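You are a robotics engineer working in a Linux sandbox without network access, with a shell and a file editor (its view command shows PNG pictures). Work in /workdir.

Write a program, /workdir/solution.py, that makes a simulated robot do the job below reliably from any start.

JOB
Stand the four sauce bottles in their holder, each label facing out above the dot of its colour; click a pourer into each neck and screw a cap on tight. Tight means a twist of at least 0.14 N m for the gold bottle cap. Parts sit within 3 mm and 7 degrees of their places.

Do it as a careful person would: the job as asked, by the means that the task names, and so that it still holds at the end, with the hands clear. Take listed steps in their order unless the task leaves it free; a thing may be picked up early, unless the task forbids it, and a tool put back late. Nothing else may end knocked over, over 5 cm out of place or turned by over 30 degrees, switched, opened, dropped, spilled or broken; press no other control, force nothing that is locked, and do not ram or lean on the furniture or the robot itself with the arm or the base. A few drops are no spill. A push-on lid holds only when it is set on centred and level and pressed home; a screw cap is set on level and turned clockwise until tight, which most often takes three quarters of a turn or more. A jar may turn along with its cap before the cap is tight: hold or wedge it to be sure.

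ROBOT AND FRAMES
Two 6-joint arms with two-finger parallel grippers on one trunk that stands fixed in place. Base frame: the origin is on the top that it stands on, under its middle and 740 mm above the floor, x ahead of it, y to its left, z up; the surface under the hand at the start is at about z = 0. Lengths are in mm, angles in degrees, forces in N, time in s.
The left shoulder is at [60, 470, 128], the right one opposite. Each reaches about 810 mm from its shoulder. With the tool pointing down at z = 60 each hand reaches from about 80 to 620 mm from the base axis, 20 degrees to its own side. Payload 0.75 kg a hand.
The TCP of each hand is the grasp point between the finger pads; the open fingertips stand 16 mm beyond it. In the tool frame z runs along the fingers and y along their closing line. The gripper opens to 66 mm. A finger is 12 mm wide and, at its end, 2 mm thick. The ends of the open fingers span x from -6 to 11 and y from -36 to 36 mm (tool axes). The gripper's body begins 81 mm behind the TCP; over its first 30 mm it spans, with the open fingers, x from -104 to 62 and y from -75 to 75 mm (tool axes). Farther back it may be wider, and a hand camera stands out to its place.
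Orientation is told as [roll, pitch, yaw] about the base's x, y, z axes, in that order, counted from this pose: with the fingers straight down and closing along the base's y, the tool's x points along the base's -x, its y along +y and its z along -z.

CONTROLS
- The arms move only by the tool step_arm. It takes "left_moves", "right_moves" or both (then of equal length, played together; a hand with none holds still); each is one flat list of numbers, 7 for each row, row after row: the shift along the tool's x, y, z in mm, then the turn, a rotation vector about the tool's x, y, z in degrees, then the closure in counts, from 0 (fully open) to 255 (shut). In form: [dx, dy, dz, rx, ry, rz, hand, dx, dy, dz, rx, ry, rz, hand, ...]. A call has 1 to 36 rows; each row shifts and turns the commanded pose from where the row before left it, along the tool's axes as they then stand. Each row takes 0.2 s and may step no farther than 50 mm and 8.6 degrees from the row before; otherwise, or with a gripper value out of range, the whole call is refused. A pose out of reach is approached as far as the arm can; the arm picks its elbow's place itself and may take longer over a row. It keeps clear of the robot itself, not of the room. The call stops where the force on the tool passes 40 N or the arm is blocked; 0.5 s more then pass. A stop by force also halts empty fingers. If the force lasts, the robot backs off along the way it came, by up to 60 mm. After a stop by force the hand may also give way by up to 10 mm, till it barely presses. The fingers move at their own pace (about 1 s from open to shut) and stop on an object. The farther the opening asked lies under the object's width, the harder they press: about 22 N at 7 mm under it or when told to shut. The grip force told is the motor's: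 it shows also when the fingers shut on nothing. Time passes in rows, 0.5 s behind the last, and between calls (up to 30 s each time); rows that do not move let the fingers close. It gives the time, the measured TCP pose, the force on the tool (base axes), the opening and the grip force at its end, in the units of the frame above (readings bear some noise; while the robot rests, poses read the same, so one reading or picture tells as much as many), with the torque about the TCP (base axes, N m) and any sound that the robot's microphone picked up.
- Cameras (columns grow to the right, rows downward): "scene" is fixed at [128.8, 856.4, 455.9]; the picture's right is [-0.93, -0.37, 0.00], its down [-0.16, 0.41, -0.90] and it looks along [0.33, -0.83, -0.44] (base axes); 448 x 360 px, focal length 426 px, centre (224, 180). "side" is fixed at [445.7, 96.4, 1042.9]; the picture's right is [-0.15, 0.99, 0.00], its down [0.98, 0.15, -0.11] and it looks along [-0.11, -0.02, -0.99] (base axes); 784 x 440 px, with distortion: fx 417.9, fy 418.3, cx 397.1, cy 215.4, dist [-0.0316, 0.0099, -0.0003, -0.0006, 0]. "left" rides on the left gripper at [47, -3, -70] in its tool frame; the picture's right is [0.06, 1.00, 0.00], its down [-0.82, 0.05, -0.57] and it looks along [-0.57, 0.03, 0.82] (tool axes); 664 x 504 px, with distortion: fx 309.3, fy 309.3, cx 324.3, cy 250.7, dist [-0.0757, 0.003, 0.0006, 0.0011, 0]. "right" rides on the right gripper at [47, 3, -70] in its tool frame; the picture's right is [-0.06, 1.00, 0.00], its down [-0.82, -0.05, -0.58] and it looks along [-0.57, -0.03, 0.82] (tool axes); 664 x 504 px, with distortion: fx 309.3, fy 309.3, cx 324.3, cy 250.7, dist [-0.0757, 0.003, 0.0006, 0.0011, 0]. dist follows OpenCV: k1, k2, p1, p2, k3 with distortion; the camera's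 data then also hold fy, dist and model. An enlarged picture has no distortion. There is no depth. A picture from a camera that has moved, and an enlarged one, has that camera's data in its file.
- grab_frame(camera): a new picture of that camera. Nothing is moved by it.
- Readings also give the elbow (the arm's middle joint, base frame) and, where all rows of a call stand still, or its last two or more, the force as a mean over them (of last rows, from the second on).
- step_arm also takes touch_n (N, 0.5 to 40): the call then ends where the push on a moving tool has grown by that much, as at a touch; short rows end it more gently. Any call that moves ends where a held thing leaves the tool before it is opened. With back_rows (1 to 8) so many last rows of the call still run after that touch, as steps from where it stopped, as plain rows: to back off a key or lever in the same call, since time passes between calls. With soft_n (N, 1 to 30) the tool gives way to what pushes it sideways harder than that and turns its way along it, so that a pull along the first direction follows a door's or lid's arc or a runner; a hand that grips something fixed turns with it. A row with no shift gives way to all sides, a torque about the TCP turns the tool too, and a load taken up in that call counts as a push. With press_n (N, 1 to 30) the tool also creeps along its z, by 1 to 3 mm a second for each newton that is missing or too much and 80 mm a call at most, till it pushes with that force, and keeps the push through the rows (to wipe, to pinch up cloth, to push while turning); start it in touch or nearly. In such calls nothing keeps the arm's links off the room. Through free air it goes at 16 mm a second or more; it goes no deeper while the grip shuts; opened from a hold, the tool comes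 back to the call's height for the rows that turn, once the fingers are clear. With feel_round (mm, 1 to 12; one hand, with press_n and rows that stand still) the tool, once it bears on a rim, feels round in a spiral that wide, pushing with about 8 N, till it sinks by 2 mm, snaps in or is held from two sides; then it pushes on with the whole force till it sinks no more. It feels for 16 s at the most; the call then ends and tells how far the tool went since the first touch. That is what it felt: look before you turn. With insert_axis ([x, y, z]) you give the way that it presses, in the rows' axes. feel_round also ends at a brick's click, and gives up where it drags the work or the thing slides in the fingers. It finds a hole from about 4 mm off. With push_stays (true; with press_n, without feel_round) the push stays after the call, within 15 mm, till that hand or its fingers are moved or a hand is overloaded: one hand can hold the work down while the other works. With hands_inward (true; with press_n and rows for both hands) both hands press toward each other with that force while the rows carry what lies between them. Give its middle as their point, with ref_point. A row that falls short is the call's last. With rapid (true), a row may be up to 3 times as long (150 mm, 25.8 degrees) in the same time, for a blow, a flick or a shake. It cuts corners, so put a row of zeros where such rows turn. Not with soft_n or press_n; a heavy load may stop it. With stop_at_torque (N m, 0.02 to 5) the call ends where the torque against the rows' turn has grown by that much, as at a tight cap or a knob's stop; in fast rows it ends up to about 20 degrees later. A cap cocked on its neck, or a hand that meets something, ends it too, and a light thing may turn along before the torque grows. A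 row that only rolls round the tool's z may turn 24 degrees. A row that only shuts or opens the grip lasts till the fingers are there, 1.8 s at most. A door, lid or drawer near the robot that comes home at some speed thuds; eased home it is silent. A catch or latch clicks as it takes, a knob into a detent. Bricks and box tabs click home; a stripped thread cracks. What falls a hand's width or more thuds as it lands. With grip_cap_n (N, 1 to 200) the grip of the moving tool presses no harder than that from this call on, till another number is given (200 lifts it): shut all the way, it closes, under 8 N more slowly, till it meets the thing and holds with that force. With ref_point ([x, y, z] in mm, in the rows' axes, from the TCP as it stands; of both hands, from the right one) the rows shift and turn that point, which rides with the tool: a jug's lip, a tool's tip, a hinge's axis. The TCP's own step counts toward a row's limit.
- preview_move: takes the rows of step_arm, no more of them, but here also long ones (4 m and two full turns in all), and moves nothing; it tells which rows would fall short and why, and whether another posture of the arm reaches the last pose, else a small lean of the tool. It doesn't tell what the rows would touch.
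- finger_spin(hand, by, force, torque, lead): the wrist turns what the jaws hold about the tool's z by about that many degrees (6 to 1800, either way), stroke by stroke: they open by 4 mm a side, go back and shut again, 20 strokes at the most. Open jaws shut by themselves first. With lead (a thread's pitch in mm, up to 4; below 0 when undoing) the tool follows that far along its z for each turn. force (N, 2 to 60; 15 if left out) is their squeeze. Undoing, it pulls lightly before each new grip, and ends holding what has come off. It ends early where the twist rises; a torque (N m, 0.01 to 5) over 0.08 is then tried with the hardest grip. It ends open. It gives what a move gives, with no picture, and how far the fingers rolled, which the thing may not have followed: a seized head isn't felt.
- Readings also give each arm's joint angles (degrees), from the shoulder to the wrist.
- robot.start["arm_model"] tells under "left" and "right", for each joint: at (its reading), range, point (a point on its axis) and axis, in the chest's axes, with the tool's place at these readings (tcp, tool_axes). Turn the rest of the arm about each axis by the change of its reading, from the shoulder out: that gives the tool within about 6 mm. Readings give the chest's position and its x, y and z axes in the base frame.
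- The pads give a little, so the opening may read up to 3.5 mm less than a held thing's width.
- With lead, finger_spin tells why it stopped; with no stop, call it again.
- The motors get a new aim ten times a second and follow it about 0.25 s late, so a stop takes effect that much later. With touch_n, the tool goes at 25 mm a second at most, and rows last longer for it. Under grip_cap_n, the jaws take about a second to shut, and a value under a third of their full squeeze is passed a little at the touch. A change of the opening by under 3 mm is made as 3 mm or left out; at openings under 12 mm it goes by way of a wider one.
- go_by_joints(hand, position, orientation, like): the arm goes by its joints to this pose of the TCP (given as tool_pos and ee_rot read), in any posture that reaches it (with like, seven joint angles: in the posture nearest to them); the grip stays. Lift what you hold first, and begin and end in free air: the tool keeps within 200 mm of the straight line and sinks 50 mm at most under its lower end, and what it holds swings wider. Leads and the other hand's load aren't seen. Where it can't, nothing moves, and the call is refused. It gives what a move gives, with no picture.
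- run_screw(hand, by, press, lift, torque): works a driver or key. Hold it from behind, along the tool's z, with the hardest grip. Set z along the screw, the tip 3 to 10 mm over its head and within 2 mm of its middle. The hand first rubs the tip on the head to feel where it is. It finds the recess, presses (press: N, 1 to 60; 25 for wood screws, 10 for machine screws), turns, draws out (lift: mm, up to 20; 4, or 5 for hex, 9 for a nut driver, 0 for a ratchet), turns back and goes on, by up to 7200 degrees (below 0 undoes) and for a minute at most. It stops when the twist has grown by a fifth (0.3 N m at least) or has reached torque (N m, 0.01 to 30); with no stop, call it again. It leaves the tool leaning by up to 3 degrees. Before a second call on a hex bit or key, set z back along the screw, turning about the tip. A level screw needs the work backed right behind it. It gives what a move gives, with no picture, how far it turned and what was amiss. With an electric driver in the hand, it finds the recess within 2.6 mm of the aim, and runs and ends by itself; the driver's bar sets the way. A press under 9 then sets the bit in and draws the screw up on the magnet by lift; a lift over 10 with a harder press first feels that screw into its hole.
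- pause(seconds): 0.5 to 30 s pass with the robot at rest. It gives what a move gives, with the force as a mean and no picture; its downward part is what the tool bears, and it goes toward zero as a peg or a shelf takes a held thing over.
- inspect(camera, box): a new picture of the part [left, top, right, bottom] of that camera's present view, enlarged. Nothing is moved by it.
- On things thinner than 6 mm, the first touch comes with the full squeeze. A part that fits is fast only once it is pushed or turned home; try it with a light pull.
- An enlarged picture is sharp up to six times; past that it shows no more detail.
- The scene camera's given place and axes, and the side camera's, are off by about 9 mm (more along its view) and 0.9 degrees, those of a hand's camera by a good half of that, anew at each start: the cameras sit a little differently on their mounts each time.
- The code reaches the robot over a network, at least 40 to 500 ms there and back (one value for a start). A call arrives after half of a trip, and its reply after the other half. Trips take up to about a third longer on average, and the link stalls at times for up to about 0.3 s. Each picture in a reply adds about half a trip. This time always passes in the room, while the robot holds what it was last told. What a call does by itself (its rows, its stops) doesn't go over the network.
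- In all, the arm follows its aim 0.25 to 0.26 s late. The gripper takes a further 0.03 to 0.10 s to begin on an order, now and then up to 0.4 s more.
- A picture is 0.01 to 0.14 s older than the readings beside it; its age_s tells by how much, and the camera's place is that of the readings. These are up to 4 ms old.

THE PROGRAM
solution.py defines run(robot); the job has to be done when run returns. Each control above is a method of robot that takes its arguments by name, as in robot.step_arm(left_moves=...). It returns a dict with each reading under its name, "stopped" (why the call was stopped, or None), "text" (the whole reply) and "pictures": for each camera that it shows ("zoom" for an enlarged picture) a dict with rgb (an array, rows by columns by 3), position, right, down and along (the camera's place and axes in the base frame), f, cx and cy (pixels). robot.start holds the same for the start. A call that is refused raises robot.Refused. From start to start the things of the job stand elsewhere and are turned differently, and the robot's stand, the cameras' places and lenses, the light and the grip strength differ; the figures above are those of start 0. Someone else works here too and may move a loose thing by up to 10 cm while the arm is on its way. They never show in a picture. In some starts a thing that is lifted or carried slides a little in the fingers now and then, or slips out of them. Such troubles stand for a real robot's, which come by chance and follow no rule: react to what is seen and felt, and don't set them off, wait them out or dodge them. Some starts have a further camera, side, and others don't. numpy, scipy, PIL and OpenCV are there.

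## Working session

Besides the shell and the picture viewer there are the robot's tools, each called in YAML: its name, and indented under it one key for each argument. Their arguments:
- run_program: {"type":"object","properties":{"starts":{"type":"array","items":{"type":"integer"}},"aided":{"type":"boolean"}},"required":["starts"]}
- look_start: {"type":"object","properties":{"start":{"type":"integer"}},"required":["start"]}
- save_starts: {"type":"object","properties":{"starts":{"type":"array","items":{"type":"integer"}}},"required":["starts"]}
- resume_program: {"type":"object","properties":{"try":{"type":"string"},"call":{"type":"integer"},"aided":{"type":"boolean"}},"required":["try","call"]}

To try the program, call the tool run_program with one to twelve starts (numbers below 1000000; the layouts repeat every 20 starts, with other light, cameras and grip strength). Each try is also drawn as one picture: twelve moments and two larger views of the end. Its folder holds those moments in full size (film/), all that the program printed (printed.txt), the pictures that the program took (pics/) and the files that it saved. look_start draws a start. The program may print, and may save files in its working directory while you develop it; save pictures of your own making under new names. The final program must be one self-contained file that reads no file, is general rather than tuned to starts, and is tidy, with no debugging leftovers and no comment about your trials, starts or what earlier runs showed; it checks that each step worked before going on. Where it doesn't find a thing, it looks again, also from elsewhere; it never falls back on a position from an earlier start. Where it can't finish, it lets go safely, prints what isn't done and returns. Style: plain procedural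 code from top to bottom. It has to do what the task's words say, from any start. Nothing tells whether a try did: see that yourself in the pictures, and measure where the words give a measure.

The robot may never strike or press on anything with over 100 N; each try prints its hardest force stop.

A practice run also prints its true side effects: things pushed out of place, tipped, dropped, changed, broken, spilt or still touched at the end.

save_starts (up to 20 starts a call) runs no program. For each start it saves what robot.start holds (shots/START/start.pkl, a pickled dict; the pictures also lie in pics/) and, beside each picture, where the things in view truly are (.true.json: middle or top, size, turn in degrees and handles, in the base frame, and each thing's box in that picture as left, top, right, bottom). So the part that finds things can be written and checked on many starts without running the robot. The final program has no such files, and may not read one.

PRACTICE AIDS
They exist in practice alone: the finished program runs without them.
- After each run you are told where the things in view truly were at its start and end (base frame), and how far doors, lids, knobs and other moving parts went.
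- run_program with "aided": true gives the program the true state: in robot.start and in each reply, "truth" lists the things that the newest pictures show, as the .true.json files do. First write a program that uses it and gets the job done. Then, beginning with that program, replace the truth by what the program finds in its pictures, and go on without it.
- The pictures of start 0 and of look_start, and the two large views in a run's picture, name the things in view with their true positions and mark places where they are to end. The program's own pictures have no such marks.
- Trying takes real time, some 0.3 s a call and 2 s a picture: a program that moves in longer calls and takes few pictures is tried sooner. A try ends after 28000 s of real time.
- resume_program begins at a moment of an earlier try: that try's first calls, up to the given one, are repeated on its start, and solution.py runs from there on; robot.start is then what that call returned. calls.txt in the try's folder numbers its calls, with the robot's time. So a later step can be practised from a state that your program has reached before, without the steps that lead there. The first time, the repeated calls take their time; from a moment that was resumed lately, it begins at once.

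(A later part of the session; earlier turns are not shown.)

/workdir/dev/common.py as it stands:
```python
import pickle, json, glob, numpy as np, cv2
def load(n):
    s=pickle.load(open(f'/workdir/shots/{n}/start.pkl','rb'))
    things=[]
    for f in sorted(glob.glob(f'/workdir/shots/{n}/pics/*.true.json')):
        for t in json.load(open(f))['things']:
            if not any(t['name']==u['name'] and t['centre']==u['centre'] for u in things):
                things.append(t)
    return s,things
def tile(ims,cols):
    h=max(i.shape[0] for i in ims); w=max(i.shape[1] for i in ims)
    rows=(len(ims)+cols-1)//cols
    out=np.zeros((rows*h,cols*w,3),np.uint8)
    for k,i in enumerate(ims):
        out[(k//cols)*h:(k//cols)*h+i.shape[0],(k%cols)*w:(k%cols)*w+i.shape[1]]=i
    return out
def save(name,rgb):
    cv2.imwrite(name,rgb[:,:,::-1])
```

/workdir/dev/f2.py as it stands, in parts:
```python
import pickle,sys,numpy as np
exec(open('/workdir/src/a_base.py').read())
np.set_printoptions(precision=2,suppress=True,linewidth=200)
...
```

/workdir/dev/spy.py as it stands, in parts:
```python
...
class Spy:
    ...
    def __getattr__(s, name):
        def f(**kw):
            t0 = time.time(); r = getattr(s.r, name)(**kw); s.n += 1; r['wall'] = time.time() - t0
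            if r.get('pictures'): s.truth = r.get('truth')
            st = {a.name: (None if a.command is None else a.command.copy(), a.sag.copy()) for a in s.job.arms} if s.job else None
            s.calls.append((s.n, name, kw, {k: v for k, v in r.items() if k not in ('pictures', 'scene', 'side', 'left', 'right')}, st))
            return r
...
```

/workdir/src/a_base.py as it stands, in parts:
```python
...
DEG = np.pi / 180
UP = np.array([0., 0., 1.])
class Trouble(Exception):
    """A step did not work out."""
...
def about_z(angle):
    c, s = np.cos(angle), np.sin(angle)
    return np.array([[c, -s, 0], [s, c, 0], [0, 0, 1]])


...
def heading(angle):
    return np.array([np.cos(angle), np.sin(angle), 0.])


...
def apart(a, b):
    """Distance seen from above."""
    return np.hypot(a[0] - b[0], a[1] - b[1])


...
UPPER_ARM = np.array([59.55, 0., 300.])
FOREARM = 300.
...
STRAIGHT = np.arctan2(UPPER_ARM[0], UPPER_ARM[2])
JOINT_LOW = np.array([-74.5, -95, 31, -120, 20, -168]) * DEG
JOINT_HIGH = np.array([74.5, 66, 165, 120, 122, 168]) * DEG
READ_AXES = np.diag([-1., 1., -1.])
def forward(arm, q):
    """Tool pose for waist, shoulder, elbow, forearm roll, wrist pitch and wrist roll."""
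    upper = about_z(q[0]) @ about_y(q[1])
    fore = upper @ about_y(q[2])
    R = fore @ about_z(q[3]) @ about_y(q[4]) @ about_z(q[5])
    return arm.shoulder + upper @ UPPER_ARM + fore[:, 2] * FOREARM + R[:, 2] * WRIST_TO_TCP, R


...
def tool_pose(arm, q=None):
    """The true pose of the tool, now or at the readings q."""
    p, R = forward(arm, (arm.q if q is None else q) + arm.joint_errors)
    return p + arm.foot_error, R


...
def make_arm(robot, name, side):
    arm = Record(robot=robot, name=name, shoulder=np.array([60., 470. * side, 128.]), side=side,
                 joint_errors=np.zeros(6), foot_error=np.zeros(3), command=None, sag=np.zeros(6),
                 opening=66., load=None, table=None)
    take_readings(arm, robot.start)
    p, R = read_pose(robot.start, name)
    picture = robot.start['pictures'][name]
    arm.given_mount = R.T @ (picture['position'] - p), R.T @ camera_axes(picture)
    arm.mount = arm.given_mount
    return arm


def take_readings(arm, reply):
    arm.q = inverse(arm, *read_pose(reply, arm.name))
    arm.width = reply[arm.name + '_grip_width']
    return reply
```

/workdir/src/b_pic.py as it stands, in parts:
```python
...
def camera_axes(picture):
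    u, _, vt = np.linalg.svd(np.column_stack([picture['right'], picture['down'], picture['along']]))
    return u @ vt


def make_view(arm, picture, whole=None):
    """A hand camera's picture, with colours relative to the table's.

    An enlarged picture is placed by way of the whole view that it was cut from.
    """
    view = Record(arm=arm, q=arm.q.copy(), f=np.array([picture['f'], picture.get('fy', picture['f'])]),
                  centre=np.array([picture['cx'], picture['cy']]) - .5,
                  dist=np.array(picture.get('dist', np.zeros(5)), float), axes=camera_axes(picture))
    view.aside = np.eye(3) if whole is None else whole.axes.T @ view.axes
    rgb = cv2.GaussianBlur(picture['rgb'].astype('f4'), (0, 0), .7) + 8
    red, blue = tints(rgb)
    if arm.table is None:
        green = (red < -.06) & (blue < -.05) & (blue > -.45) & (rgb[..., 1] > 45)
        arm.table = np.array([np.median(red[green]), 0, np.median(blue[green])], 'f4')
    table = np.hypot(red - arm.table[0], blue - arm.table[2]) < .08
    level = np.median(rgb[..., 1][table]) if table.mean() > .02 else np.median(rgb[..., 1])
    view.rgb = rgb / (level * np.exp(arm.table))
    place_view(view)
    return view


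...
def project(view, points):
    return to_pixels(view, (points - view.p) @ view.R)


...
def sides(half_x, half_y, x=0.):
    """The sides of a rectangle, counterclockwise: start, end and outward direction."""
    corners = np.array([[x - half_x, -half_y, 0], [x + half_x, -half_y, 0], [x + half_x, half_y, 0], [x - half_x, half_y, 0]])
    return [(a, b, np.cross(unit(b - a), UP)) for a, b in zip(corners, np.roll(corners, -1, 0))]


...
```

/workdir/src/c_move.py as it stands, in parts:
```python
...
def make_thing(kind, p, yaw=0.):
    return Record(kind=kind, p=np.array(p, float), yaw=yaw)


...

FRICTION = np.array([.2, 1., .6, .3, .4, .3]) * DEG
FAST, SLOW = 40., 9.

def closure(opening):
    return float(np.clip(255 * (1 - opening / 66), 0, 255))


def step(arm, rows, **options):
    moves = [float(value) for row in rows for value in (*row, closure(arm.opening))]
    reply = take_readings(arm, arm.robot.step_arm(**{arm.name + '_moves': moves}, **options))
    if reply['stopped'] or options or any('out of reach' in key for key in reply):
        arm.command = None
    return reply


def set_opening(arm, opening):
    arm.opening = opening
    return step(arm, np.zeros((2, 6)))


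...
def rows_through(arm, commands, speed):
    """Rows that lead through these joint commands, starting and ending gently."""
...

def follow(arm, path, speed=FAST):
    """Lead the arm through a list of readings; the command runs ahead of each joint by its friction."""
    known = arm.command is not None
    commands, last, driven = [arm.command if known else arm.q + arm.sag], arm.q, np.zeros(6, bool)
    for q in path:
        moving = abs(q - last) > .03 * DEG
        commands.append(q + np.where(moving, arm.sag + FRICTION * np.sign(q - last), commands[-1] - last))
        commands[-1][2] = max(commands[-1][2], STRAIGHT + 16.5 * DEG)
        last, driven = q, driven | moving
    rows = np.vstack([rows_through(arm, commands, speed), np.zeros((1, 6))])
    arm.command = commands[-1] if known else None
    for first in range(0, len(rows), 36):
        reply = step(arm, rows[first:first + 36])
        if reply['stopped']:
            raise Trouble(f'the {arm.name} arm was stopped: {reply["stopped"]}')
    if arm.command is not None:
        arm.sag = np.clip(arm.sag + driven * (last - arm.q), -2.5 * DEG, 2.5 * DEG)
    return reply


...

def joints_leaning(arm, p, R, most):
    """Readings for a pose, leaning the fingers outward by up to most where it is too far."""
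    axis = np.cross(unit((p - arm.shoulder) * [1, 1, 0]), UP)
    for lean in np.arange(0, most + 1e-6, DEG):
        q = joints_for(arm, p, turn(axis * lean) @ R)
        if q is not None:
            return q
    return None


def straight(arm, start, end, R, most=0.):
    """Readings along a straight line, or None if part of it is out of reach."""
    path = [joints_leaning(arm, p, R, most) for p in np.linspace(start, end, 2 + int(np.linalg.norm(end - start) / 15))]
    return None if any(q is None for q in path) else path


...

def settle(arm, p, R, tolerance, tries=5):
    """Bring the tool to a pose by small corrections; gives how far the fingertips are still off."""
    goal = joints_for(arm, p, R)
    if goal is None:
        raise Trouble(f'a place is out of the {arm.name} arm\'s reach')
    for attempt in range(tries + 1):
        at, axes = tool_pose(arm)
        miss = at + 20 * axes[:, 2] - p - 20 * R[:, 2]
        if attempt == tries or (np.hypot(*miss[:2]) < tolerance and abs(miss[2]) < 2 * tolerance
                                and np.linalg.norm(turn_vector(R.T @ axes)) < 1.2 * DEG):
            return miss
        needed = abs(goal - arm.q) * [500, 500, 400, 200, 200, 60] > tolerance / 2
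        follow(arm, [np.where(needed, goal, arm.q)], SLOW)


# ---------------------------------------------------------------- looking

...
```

View /workdir/view/a.png

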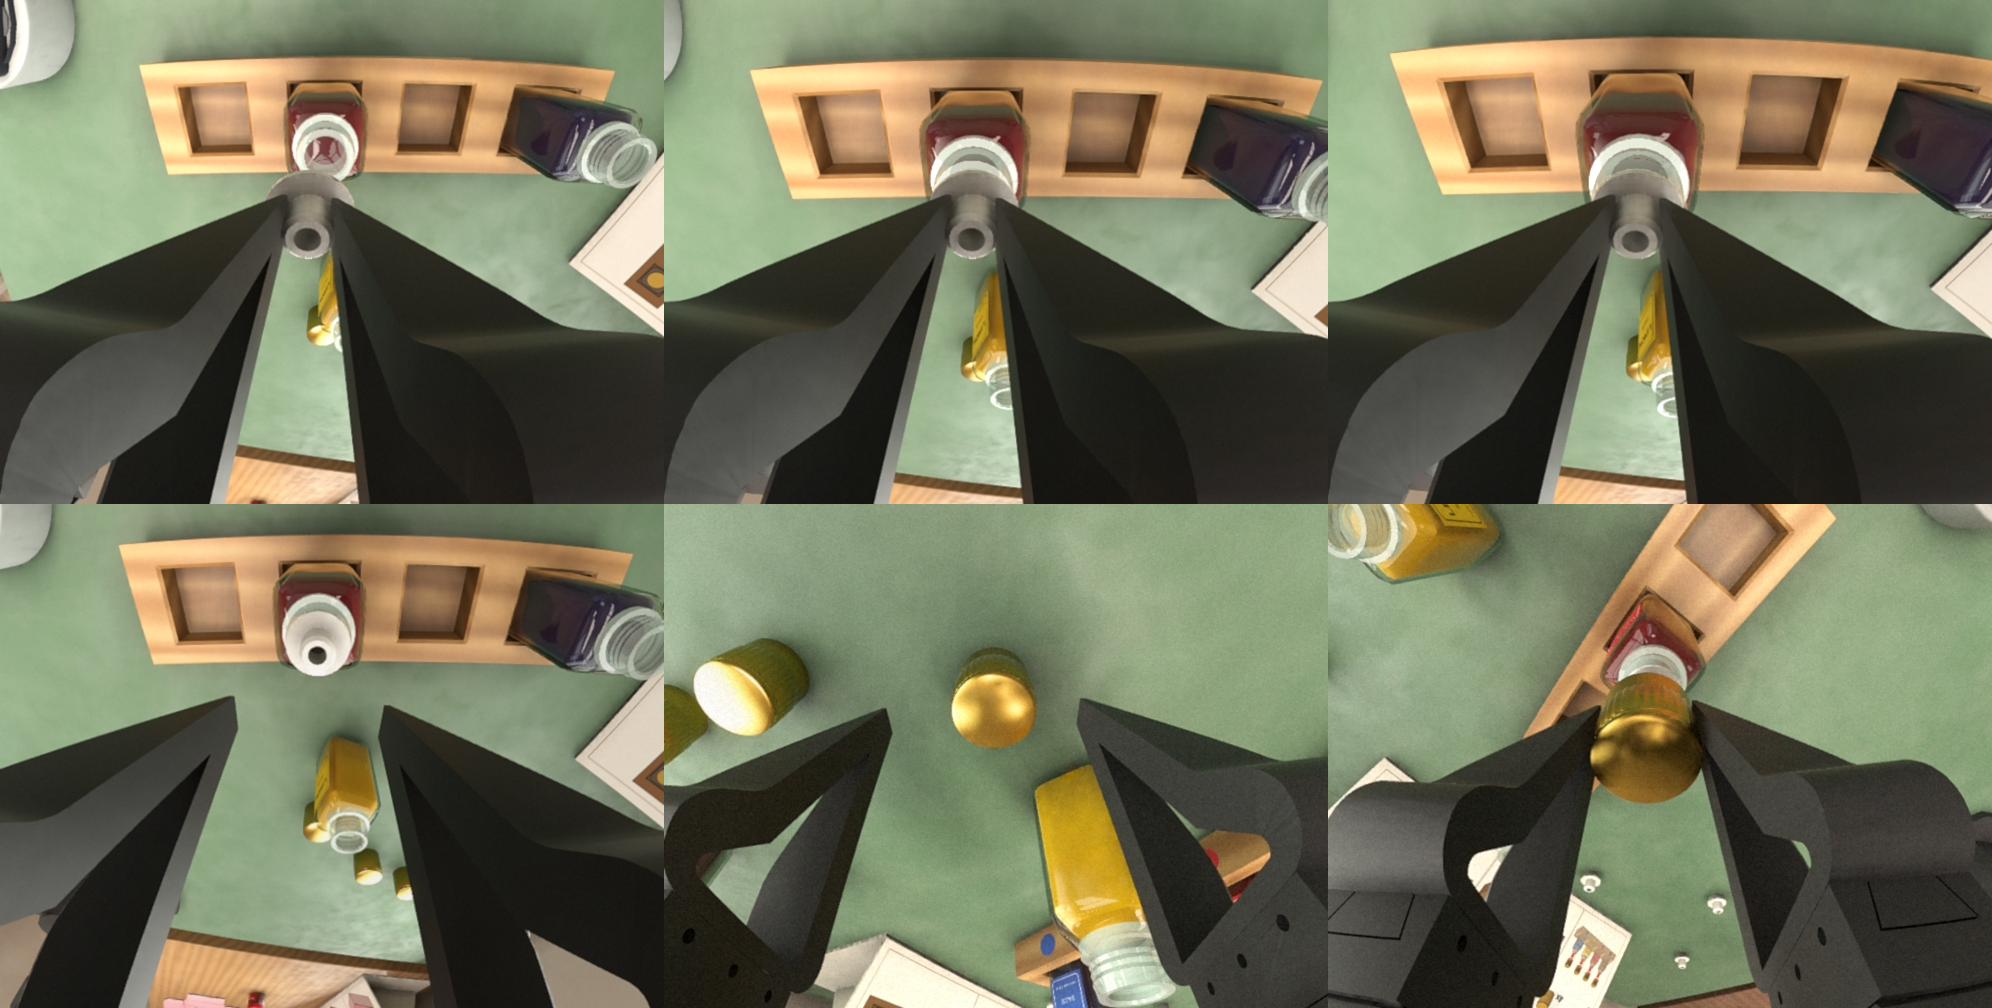

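View /workdir/view/b.png

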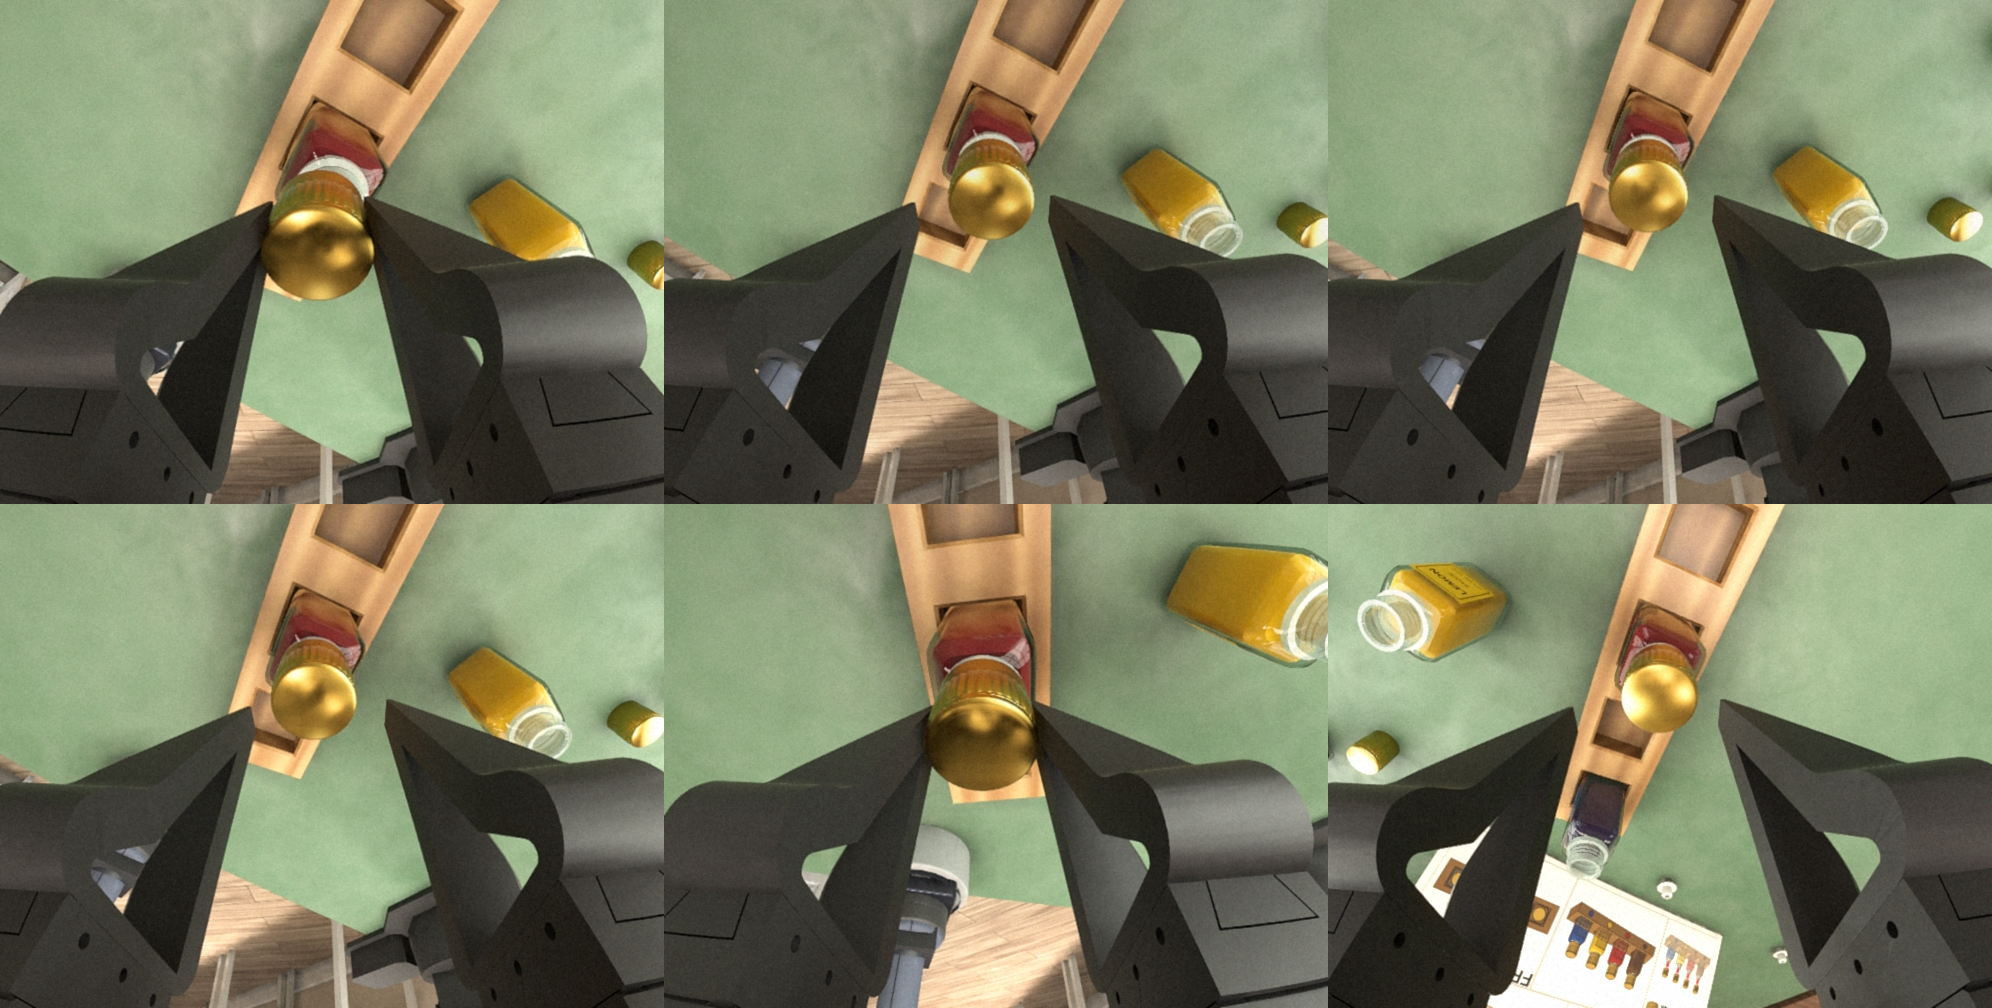

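```bash
cd /workdir && cat runs/008_start13/pics/083_left.json | head -c 900; echo; cat > dev/data.py <<'EOF'
import sys,glob,json,pickle,os,re
sys.path.insert(0,'/workdir/dev')
for f in sorted(glob.glob('/workdir/src/*.py')): exec(compile(open(f).read(),f,'exec'))
from common import tile,save
np.set_printoptions(precision=2,suppress=True,linewidth=220)
def note(*a): pass
KINDS = {'holder': 'holder', 'sauce bottle': 'bottle', 'pourer': 'pourer', 'cap': 'cap', 'leaflet': 'leaflet'}
def true_things(truth, shift=0):
    out = []
    for t in truth or []:
        kind = [v for k, v in KINDS.items() if t['name'].endswith(k)]
        if not kind: continue
        th = make_thing(kind[0], np.r_[t['centre'][:2], t['foot_top_z'][0]] + shift, t['yaw'] * DEG); th.name = t['name']; th.tilt = t['tilt']; th.raw=t
        if th.kind == 'leaflet': th.yaw += np.pi / 2; th.p -= heading(th.yaw) * 96
        out.append(th)
    return out
def read_picture(f):
    j=json.load(open(f[:-4]+'.json')); j['rgb']=cv2.imread(f)[:,:,::-1].copy()
    for k in ('position','right','down','along'): j[k]=np.array(j[k],float)
    return j
def load_run(run):
    """views of a run, calibrated as at its end"""
    d=f'/workdir/runs/{run}/'; job=pickle.load(open(d+'ck_end.pkl','rb')); C=pickle.load(open(d+'calls.pkl','rb'))
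    fs=[f for f in sorted(glob.glob(d+'pics/*.png'),key=lambda f:int(os.path.basename(f).split('_')[0])) if not os.path.basename(f).startswith('000')]
    P=[c for c in C if c[1] in ('grab_frame','inspect')]; fs=fs[len(fs)-len(P):]
    arms={a.name:a for a in job.arms}; views=[]; k=0
    for c in C:
        if 'left_tool_pos' in c[3]:
            for a in job.arms: take_readings(a,c[3])
        if c[1] in ('grab_frame','inspect'):
            f=fs[k]; k+=1
            if c[2]['camera'] not in arms: continue
            v=make_view(arms[c[2]['camera']],read_picture(f)); v.n=c[0]; v.file=f; v.zoom=c[1]=='inspect'; v.width=v.arm.width; v.kw=c[2]
            v.truth=true_things(c[3].get('truth'),getattr(job,'shift',0)); views.append(v)
    return job,views
def crop(view,centre,half,size=400,overlay=(),gain=110):
    """picture round a 3D point, half in mm, with polylines"""
    c=project(view,centre); s=size/2/(half*view.f[0]/np.linalg.norm(centre-view.p))
    M=np.array([[s,0,size/2-s*c[0]],[0,s,size/2-s*c[1]]]); raw=cv2.imread(view.file)[:,:,::-1] if hasattr(view,'file') else np.clip(view.rgb*gain,0,255).astype('u1')
    im=cv2.warpAffine(np.ascontiguousarray(raw),M,(size,size),flags=cv2.INTER_CUBIC)
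    for pts,col in overlay:
        px=project(view,pts) if pts.shape[-1]==3 else pts
        for u in px*s+M[:,2]:
            if np.isfinite(u).all() and abs(u).max()<5000: cv2.circle(im,(int(u[0]*16),int(u[1]*16)),20,col,-1,cv2.LINE_AA,4)
    return im
def ring(p,r,h,n=40,R=np.eye(3)):
    a=np.arange(n)*2*np.pi/n; return p+np.column_stack([r*np.cos(a),r*np.sin(a),h+0*a])@R.T
EOF
cat > /tmp/o1.py <<'EOF'
exec(open('/workdir/dev/data.py').read())
job,V=load_run('008_start13'); ims=[]
print([(v.n,os.path.basename(v.file)) for v in V])
for n,kind in ((53,'bottle'),(65,'bottle'),(94,'bottle'),(78,'bottle'),(111,'pourer'),(119,'pourer'),(132,'pourer'),(138,'cap'),(150,'cap')):
    v=min(V,key=lambda v:abs(v.n-n)); p,R=tool_pose(v.arm,v.q)
    t=min((t for t in v.truth if t.kind==kind),key=lambda t:apart(t.p,p))
    rs={'bottle':[(12.5,104),(9.5,104),(15,88)],'pourer':[(13,11),(7,23),(3.5,23)],'cap':[(16.5,32),(16.5,0)]}[kind]
    ov=[(ring(t.p,r,h),(255,0,0)) for r,h in rs]
    if kind=='bottle':
        for h in (0,78):
            ov+=[(t.p+UP*h+np.linspace(a,b,8)@about_z(t.yaw).T,(0,255,255)) for a,b,_ in sides(21.5,21.5)]
    ims.append(crop(v,t.p+UP*{'bottle':80,'pourer':14,'cap':18}[kind],{'bottle':42,'pourer':20,'cap':28}[kind],560,ov))
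save('view/a.png',tile(ims,3))
EOF
python3 /tmp/o1.py
```

```text
{"position": [362.2, 91.0, 217.1], "right": [0.9062, 0.4228, -0.0073], "down": [0.3506, -0.7419, 0.5715], "along": [0.2362, -0.5205, -0.8206], "f": 309.3, "cx": 324.3, "cy": 250.7, "fy": 309.3, "dist": [-0.0757, 0.003, 0.0006, 0.0011, 0], "model": "radial", "age_s": 0.102}
[(6, '007_left.png'), (8, '010_left.png'), (10, '012_left.png'), (12, '015_left.png'), (14, '017_left.png'), (16, '020_left.png'), (19, '024_right.png'), (21, '026_right.png'), (23, '029_right.png'), (25, '031_right.png'), (27, '034_right.png'), (29, '036_right.png'), (32, '040_left.png'), (34, '043_left.png'), (36, '045_left.png'), (38, '048_left.png'), (41, '052_right.png'), (43, '055_right.png'), (45, '057_right.png'), (47, '060_right.png'), (51, '065_left.png'), (53, '068_left.png'), (65, '083_left.png'), (66, '084_left.png'), (73, '092_left.png'), (78, '098_left.png'), (80, '101_left.png'), (82, '103_left.png'), (94, '117_left.png'), (95, '118_left.png'), (102, '127_left.png'), (107, '132_left.png'), (109, '135_left.png'), (111, '137_left.png'), (119, '146_left.png'), (126, '154_left.png'), (129, '158_left.png'), (133, '162_left.png'), (136, '166_right.png'), (138, '168_right.png'), (150, '181_right.png'), (157, '189_right.png'), (160, '192_right.png'), (162, '195_right.png'), (166, '199_right.png')]
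```

View /workdir/view/a.png

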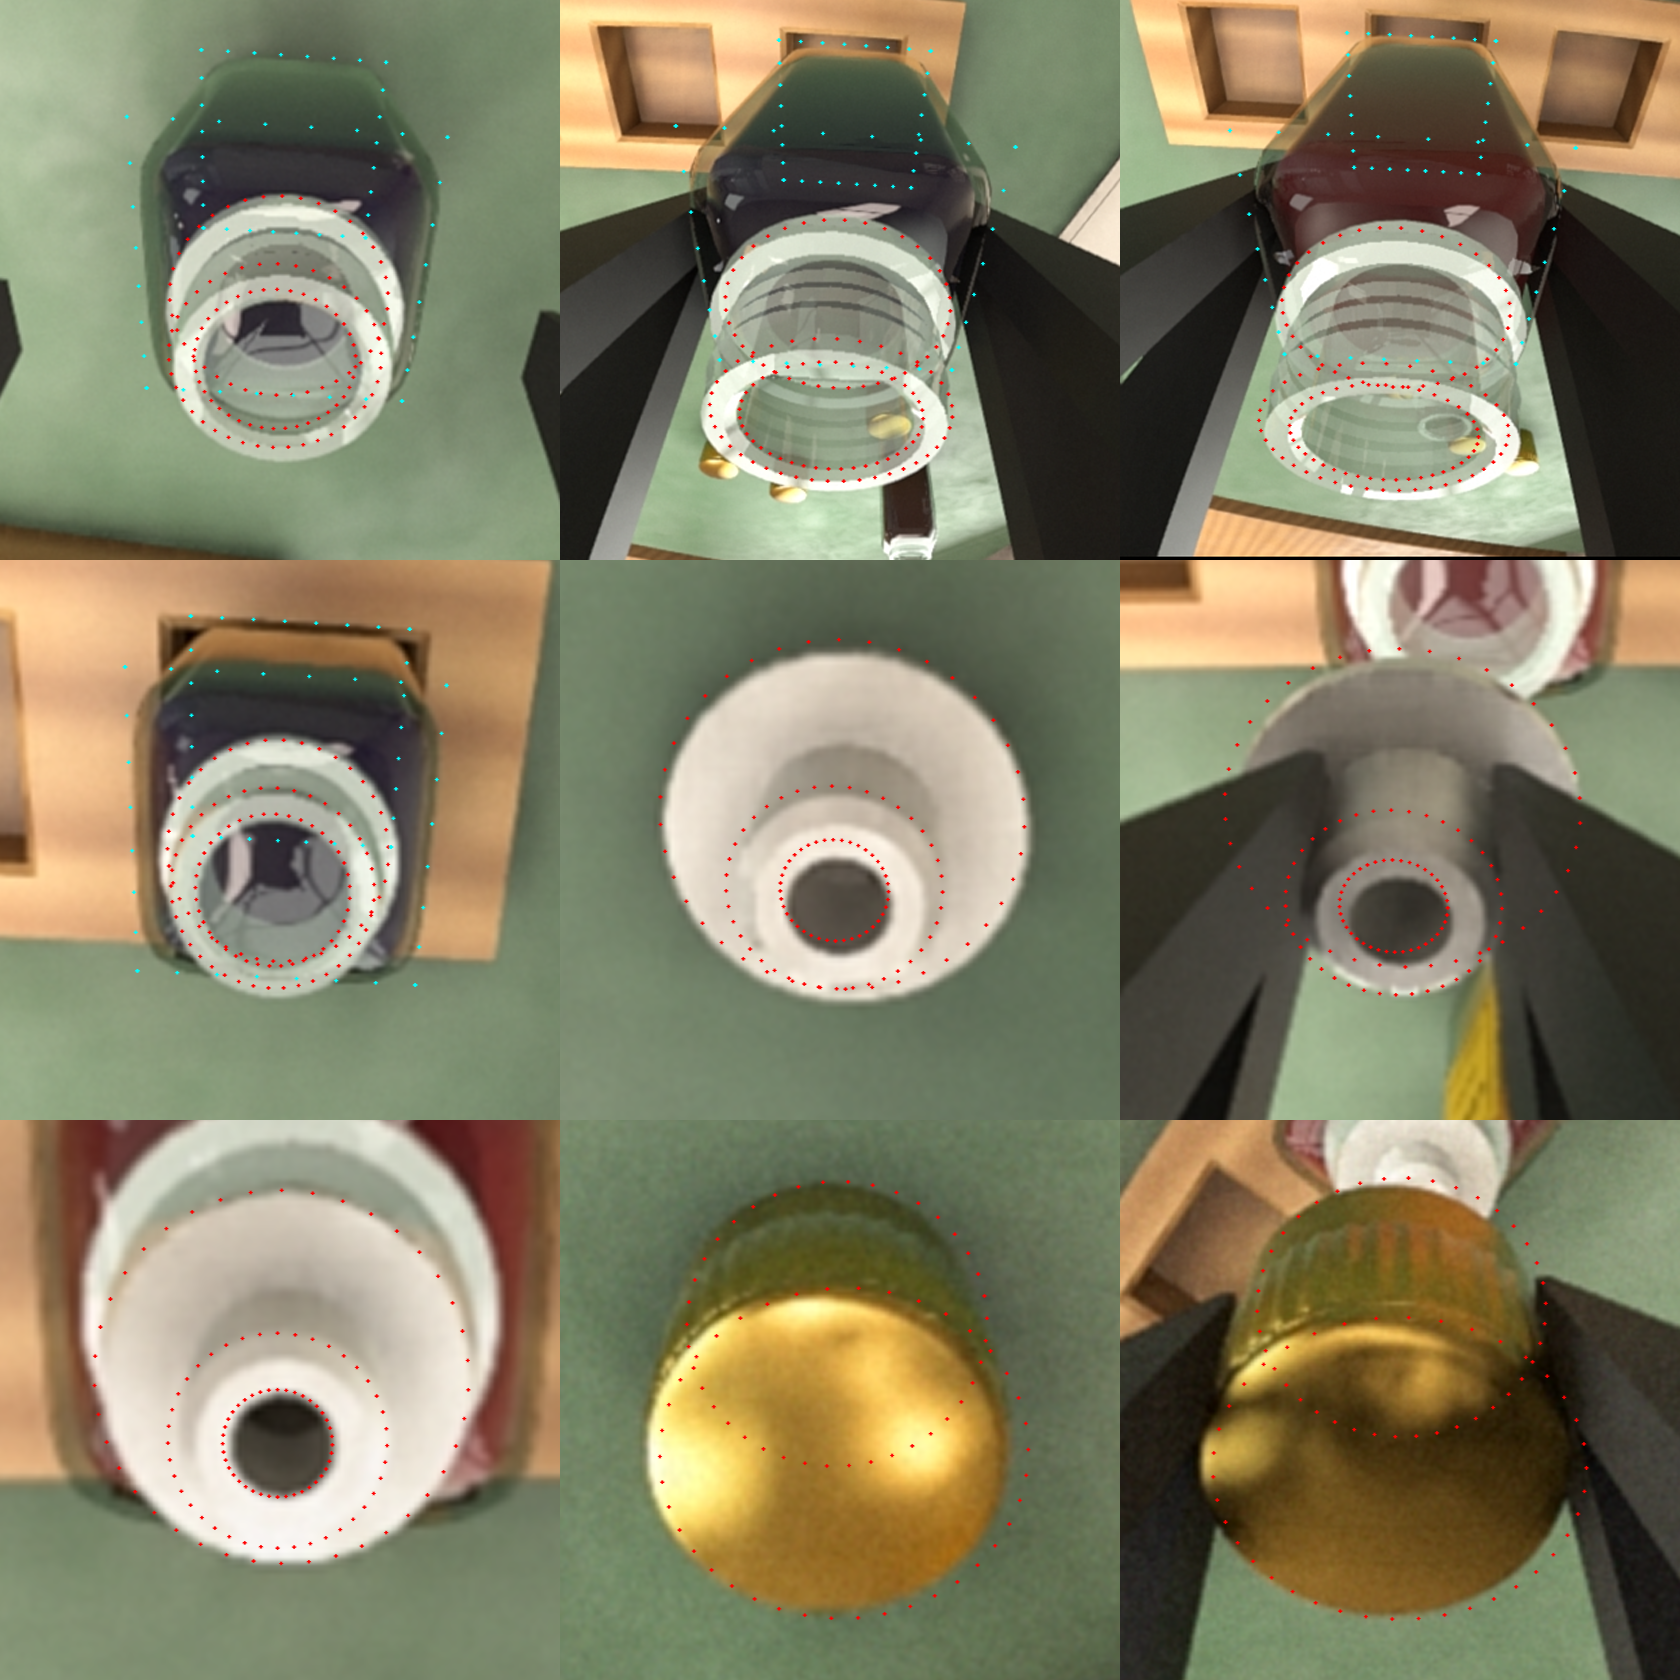

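```bash
cd /workdir && cp -r src /tmp/src_old && python3 - <<'EOF'
import re
s=open('src/c_move.py').read()
a=s.index('FRICTION = '); b=s.index('def closure')
s=s[:a]+'''# How far each joint's command stays ahead of its reading after a move down or up its range,
# and how that grows with each metre that the wrist is out from the shoulder.
LAG = np.array([[-.12, -.3, -.75, -.2, -.17, -.2], [.12, .55, .05, .2, .17, .2]]) * DEG
LAG_BY_REACH = np.array([[0, -4.4, 0, 0, 0, 0], [0, -1.7, 0, 0, 0, 0]]) * DEG
LAG_RANGE = np.array([.1, .9, .5, .1, .2, .1]) * DEG
FAST, SLOW = 40., 10.


'''+s[b:]
a=s.index('def step('); b=s.index('def set_opening')
s=s[:a]+'''def step(arm, rows, **options):
    moves = [float(value) for row in rows for value in (*row, closure(arm.opening))]
    reply = take_readings(arm, arm.robot.step_arm(**{arm.name + '_moves': moves}, **options))
    if reply['stopped'] or 'press_n' in options or any('out of reach' in key for key in reply):
        arm.command = None
    return reply


'''+s[b:]
a=s.index('def follow('); b=s.index('def joints_leaning')
s=s[:a]+'''def lags(arm, q):
    reach = UPPER_ARM[0] * np.cos(q[1]) + UPPER_ARM[2] * np.sin(q[1]) + FOREARM * np.sin(q[1] + q[2])
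    return LAG + LAG_BY_REACH * reach / 1000 + arm.extra_lag


def follow(arm, path, speed=FAST, free=True):
    """Lead the arm through a list of readings, each joint's command running ahead by its lag.

    A move in free air also tells how large the lags really are.
    """
    known = arm.command is not None
    commands, last, run = [arm.command if known else arm.q + lags(arm, arm.q).mean(0)], arm.q, np.zeros(6)
    for q in path:
        move = np.where(abs(q - last) > .02 * DEG, q - last, 0)
        commands.append(q + np.where(move == 0, commands[-1] - last, np.choose(move > 0, lags(arm, q))))
        commands[-1][2] = max(commands[-1][2], STRAIGHT + 16.5 * DEG)
        last, run = q, np.where(run * move < 0, 0, run) + move
    rows = np.vstack([rows_through(arm, commands, speed), np.zeros((1, 6))])
    arm.command = commands[-1] if known else None
    for first in range(0, len(rows), 36):
        reply = step(arm, rows[first:first + 36])
        if reply['stopped']:
            raise Trouble(f'the {arm.name} arm was stopped: {reply["stopped"]}')
    if free and arm.command is not None:
        driven = np.array([run < -.8 * DEG, run > .8 * DEG])
        arm.extra_lag = np.clip(arm.extra_lag + .5 * driven * (last - arm.q), -LAG_RANGE, LAG_RANGE)
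    return reply


def find_command(arm):
    """After a stop or a press the arm's aim is unknown; a move by joints in free air sets it anew."""
    if arm.command is None:
        command = np.clip(arm.q + lags(arm, arm.q).mean(0), JOINT_LOW - DEG, JOINT_HIGH + DEG)
        p, R = forward(arm, command)
        angles = Rotation.from_matrix(R @ READ_AXES).as_euler('xyz', degrees=True)
        like = np.insert(command * [-arm.side, 1, 1, -arm.side, 1, -arm.side] / DEG, 2, 0)
        take_readings(arm, arm.robot.go_by_joints(hand=arm.name, position=p.tolist(), orientation=angles.tolist(),
                                                  like=like.tolist()))
        arm.command = command


'''+s[b:]
a=s.index('def settle('); b=s.index('# ---------------------------------------------------------------- looking')
s=s[:a]+'''def move_to(arm, p, R, speed=SLOW, free=True):
    path = straight(arm, tool_pose(arm)[0], p, R, 28 * DEG)
    if path is None:
        raise Trouble(f'a place is out of the {arm.name} arm\\'s reach')
    return follow(arm, path[1:], speed, free)


def trim(arm, point, target, tolerance):
    """Bring a point that rides with the tool over a target by small turns of the light wrist joints."""
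    def place(q):
        p, R = tool_pose(arm, q)
        return (p + R @ point)[:2]

    for _ in range(5):
        miss = target[:2] - place(arm.q)
        if not tolerance < np.linalg.norm(miss) < 8:
            break
        joints = np.eye(6)[[0 if np.linalg.norm(miss) > 3 else 3, 4]]
        turns = np.linalg.solve(np.array([place(arm.q + joint * 1e-3) - place(arm.q) for joint in joints]).T * 1e3, miss)
        shifts = abs(turns) * [np.linalg.norm(place(arm.q + joint * 1e-3) - place(arm.q)) * 1e3 for joint in joints]
        follow(arm, [arm.q + (turns * (shifts > tolerance / 2)) @ joints], SLOW, False)
    return np.linalg.norm(target[:2] - place(arm.q))


'''+s[b:]
open('src/c_move.py','w').write(s)
s=open('src/a_base.py').read()
s=s.replace("sag=np.zeros(6)","extra_lag=np.zeros((2, 6))")
open('src/a_base.py','w').write(s)
s=open('src/b_pic.py').read()
s=s.replace('''def make_view(arm, picture, whole=None):
    """A hand camera's picture, with colours relative to the table's.

    An enlarged picture is placed by way of the whole view that it was cut from.
    """
''','''def make_view(arm, picture, enlarged=False):
    """A hand camera's picture, with colours relative to the table's."""
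''').replace('''np.array(picture.get('dist', np.zeros(5)), float), axes=camera_axes(picture))
    view.aside = np.eye(3) if whole is None else whole.axes.T @ view.axes
''','''np.array(picture.get('dist', np.zeros(5)), float))
    view.aside = (forward(arm, arm.q)[1] @ arm.given_mount[1]).T @ camera_axes(picture) if enlarged else np.eye(3)
''')
open('src/b_pic.py','w').write(s)
s=open('dev/spy.py').read()
s=s.replace("a.sag.copy()","a.extra_lag.copy()")
open('dev/spy.py','w').write(s)
s=open('dev/data.py').read()
s=s.replace("read_picture(f));","read_picture(f),c[1]=='inspect');")
open('dev/data.py','w').write(s)
EOF
python3 - <<'EOF'
import json,glob,cv2
for f in sorted(glob.glob('/workdir/runs/003_start5/pics/*zoom*.json'))[:3]:
    print(f,json.load(open(f)),cv2.imread(f[:-5]+'.png').shape)
EOF
grep -n inspect runs/003_start5/calls.txt | head -3; grep -n "inspect" runs/003_start5/solution.py
```

```text
/workdir/runs/003_start5/pics/001_zoom.json {'position': [139.9, 869.7, 520.1], 'right': [-0.9858, -0.1679, 0.0], 'down': [-0.0802, 0.4708, -0.8786], 'along': [0.1475, -0.8661, -0.4775], 'f': 1089.4, 'cx': 308.4, 'cy': 78.7, 'age_s': 0.036} (360, 448, 3)
/workdir/runs/003_start5/pics/002_zoom.json {'position': [139.9, 869.7, 520.1], 'right': [-0.9858, -0.1679, 0.0], 'down': [-0.0802, 0.4708, -0.8786], 'along': [0.1475, -0.8661, -0.4775], 'f': 3286.9, 'cx': 308.9, 'cy': 434.7, 'age_s': 0.037} (360, 448, 3)
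/workdir/runs/003_start5/pics/003_zoom.json {'position': [139.9, 869.7, 520.1], 'right': [-0.9858, -0.1679, 0.0], 'down': [-0.0802, 0.4708, -0.8786], 'along': [0.1475, -0.8661, -0.4775], 'f': 2205.1, 'cx': -161.1, 'cy': -200.5, 'age_s': 0.032} (360, 448, 3)
1:1 0.4 s inspect
2:2 1.2 s inspect
3:3 1.9 s inspect
44:                    rec(cam+' '+t['name'],robot.inspect(camera=cam,box=[int(x) for x in b]))
```

```bash
cd /workdir && python3 - <<'EOF'
import json,glob,cv2
for f in sorted(glob.glob('/workdir/runs/003_start5/pics/*.json')):
    j=json.load(open(f))
    if 'zoom' in f or '000' in f: print(f[-14:],j['position'],j['along'],j['f'],j['cx'],j['cy'],cv2.imread(f[:-5]+'.png').shape)
EOF
sed -n 30,50p runs/003_start5/solution.py
```

```text
/000_left.json [267.9, 158.9, 320.5] [0.5698, 0.041, -0.8208] 309.3 324.3 250.7 (504, 664, 3)
000_right.json [288.9, -109.0, 290.4] [0.5674, -0.0433, -0.8223] 309.3 324.3 250.7 (504, 664, 3)
000_scene.json [139.9, 869.7, 520.1] [0.1475, -0.8661, -0.4775] 483.9 224.0 180.0 (360, 448, 3)
/000_side.json [-23.2, 35.8, 1024.9] [0.2992, -0.0121, -0.9541] 576.0 397.1 215.4 (440, 784, 3)
/001_zoom.json [139.9, 869.7, 520.1] [0.1475, -0.8661, -0.4775] 1089.4 308.4 78.7 (360, 448, 3)
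/002_zoom.json [139.9, 869.7, 520.1] [0.1475, -0.8661, -0.4775] 3286.9 308.9 434.7 (360, 448, 3)
/003_zoom.json [139.9, 869.7, 520.1] [0.1475, -0.8661, -0.4775] 2205.1 -161.1 -200.5 (360, 448, 3)
/004_zoom.json [139.9, 869.7, 520.1] [0.1475, -0.8661, -0.4775] 2855.8 616.5 188.9 (360, 448, 3)
/005_zoom.json [139.9, 869.7, 520.1] [0.1475, -0.8661, -0.4775] 2049.5 882.6 -385.4 (360, 448, 3)
/006_zoom.json [139.9, 869.7, 520.1] [0.1475, -0.8661, -0.4775] 7742.5 1584.0 -620.0 (360, 448, 3)
/007_zoom.json [139.9, 869.7, 520.1] [0.1475, -0.8661, -0.4775] 7742.5 112.0 -884.0 (360, 448, 3)
/009_zoom.json [139.9, 869.7, 520.1] [0.1475, -0.8661, -0.4775] 7742.5 -808.0 -924.0 (360, 448, 3)
/010_zoom.json [139.9, 869.7, 520.1] [0.1475, -0.8661, -0.4775] 7742.5 512.0 -1676.0 (360, 448, 3)
/011_zoom.json [139.9, 869.7, 520.1] [0.1475, -0.8661, -0.4775] 7742.5 368.0 988.0 (360, 448, 3)
/012_zoom.json [139.9, 869.7, 520.1] [0.1475, -0.8661, -0.4775] 7742.5 1248.0 676.0 (360, 448, 3)
/013_zoom.json [139.9, 869.7, 520.1] [0.1475, -0.8661, -0.4775] 7742.5 -120.0 580.0 (360, 448, 3)
/014_zoom.json [139.9, 869.7, 520.1] [0.1475, -0.8661, -0.4775] 7742.5 -200.0 60.0 (360, 448, 3)
/015_zoom.json [139.9, 869.7, 520.1] [0.1475, -0.8661, -0.4775] 691.3 320.0 220.0 (360, 448, 3)
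/017_zoom.json [-23.2, 35.8, 1024.9] [0.2992, -0.0121, -0.9541] 2265.2 650.6 295.8 (443, 784, 3)
/018_zoom.json [-23.2, 35.8, 1024.9] [0.2992, -0.0121, -0.9541] 3752.1 -233.9 459.1 (443, 784, 3)
/019_zoom.json [-23.2, 35.8, 1024.9] [0.2992, -0.0121, -0.9541] 3526.6 1249.2 -408.2 (443, 784, 3)
/020_zoom.json [-23.2, 35.8, 1024.9] [0.2992, -0.0121, -0.9541] 3808.3 478.6 683.6 (443, 784, 3)
/021_zoom.json [-23.2, 35.8, 1024.9] [0.2992, -0.0121, -0.9541] 4024.3 1954.0 690.7 (443, 784, 3)
def dump():
    pickle.dump(LOG,open('log.pkl','wb'))
def run(robot):
    r=robot.start; rec('start',r)
    th=r['truth']
    for cam in ('scene','side'):
        pic=r['pictures'][cam]
        for t in th:
            c=np.array(t['centre']); rad=max(t['size'])*0.6
            if 'holder' in t['name'] or 'bottle'==t['name'].split()[-1] or cam=='scene':
                u=proj(pic,c)[0]; s=rad*pic['f']/np.linalg.norm(c-pic['position'])
                H,W=pic['rgb'].shape[:2]
                b=[max(0,u[0]-s),max(0,u[1]-s*(0.4 if 'holder' in t['name'] else 1)),min(W,u[0]+s),min(H,u[1]+s*(0.4 if 'holder' in t['name'] else 1))]
                if b[2]-b[0]>5 and b[3]-b[1]>5:
                    rec(cam+' '+t['name'],robot.inspect(camera=cam,box=[int(x) for x in b]))
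    p,R=pose(r,'left')
    p2=np.array([290,110,200.])
    r=rec('mv',robot.step_arm(left_moves=rows(p,R,p2,tool(0),0)))
    r=rec('mv',robot.pause(seconds=1))
    print(r['left_tool_pos'],r['left_ee_rot'])
    rec('pic',robot.grab_frame(camera='left'))
```

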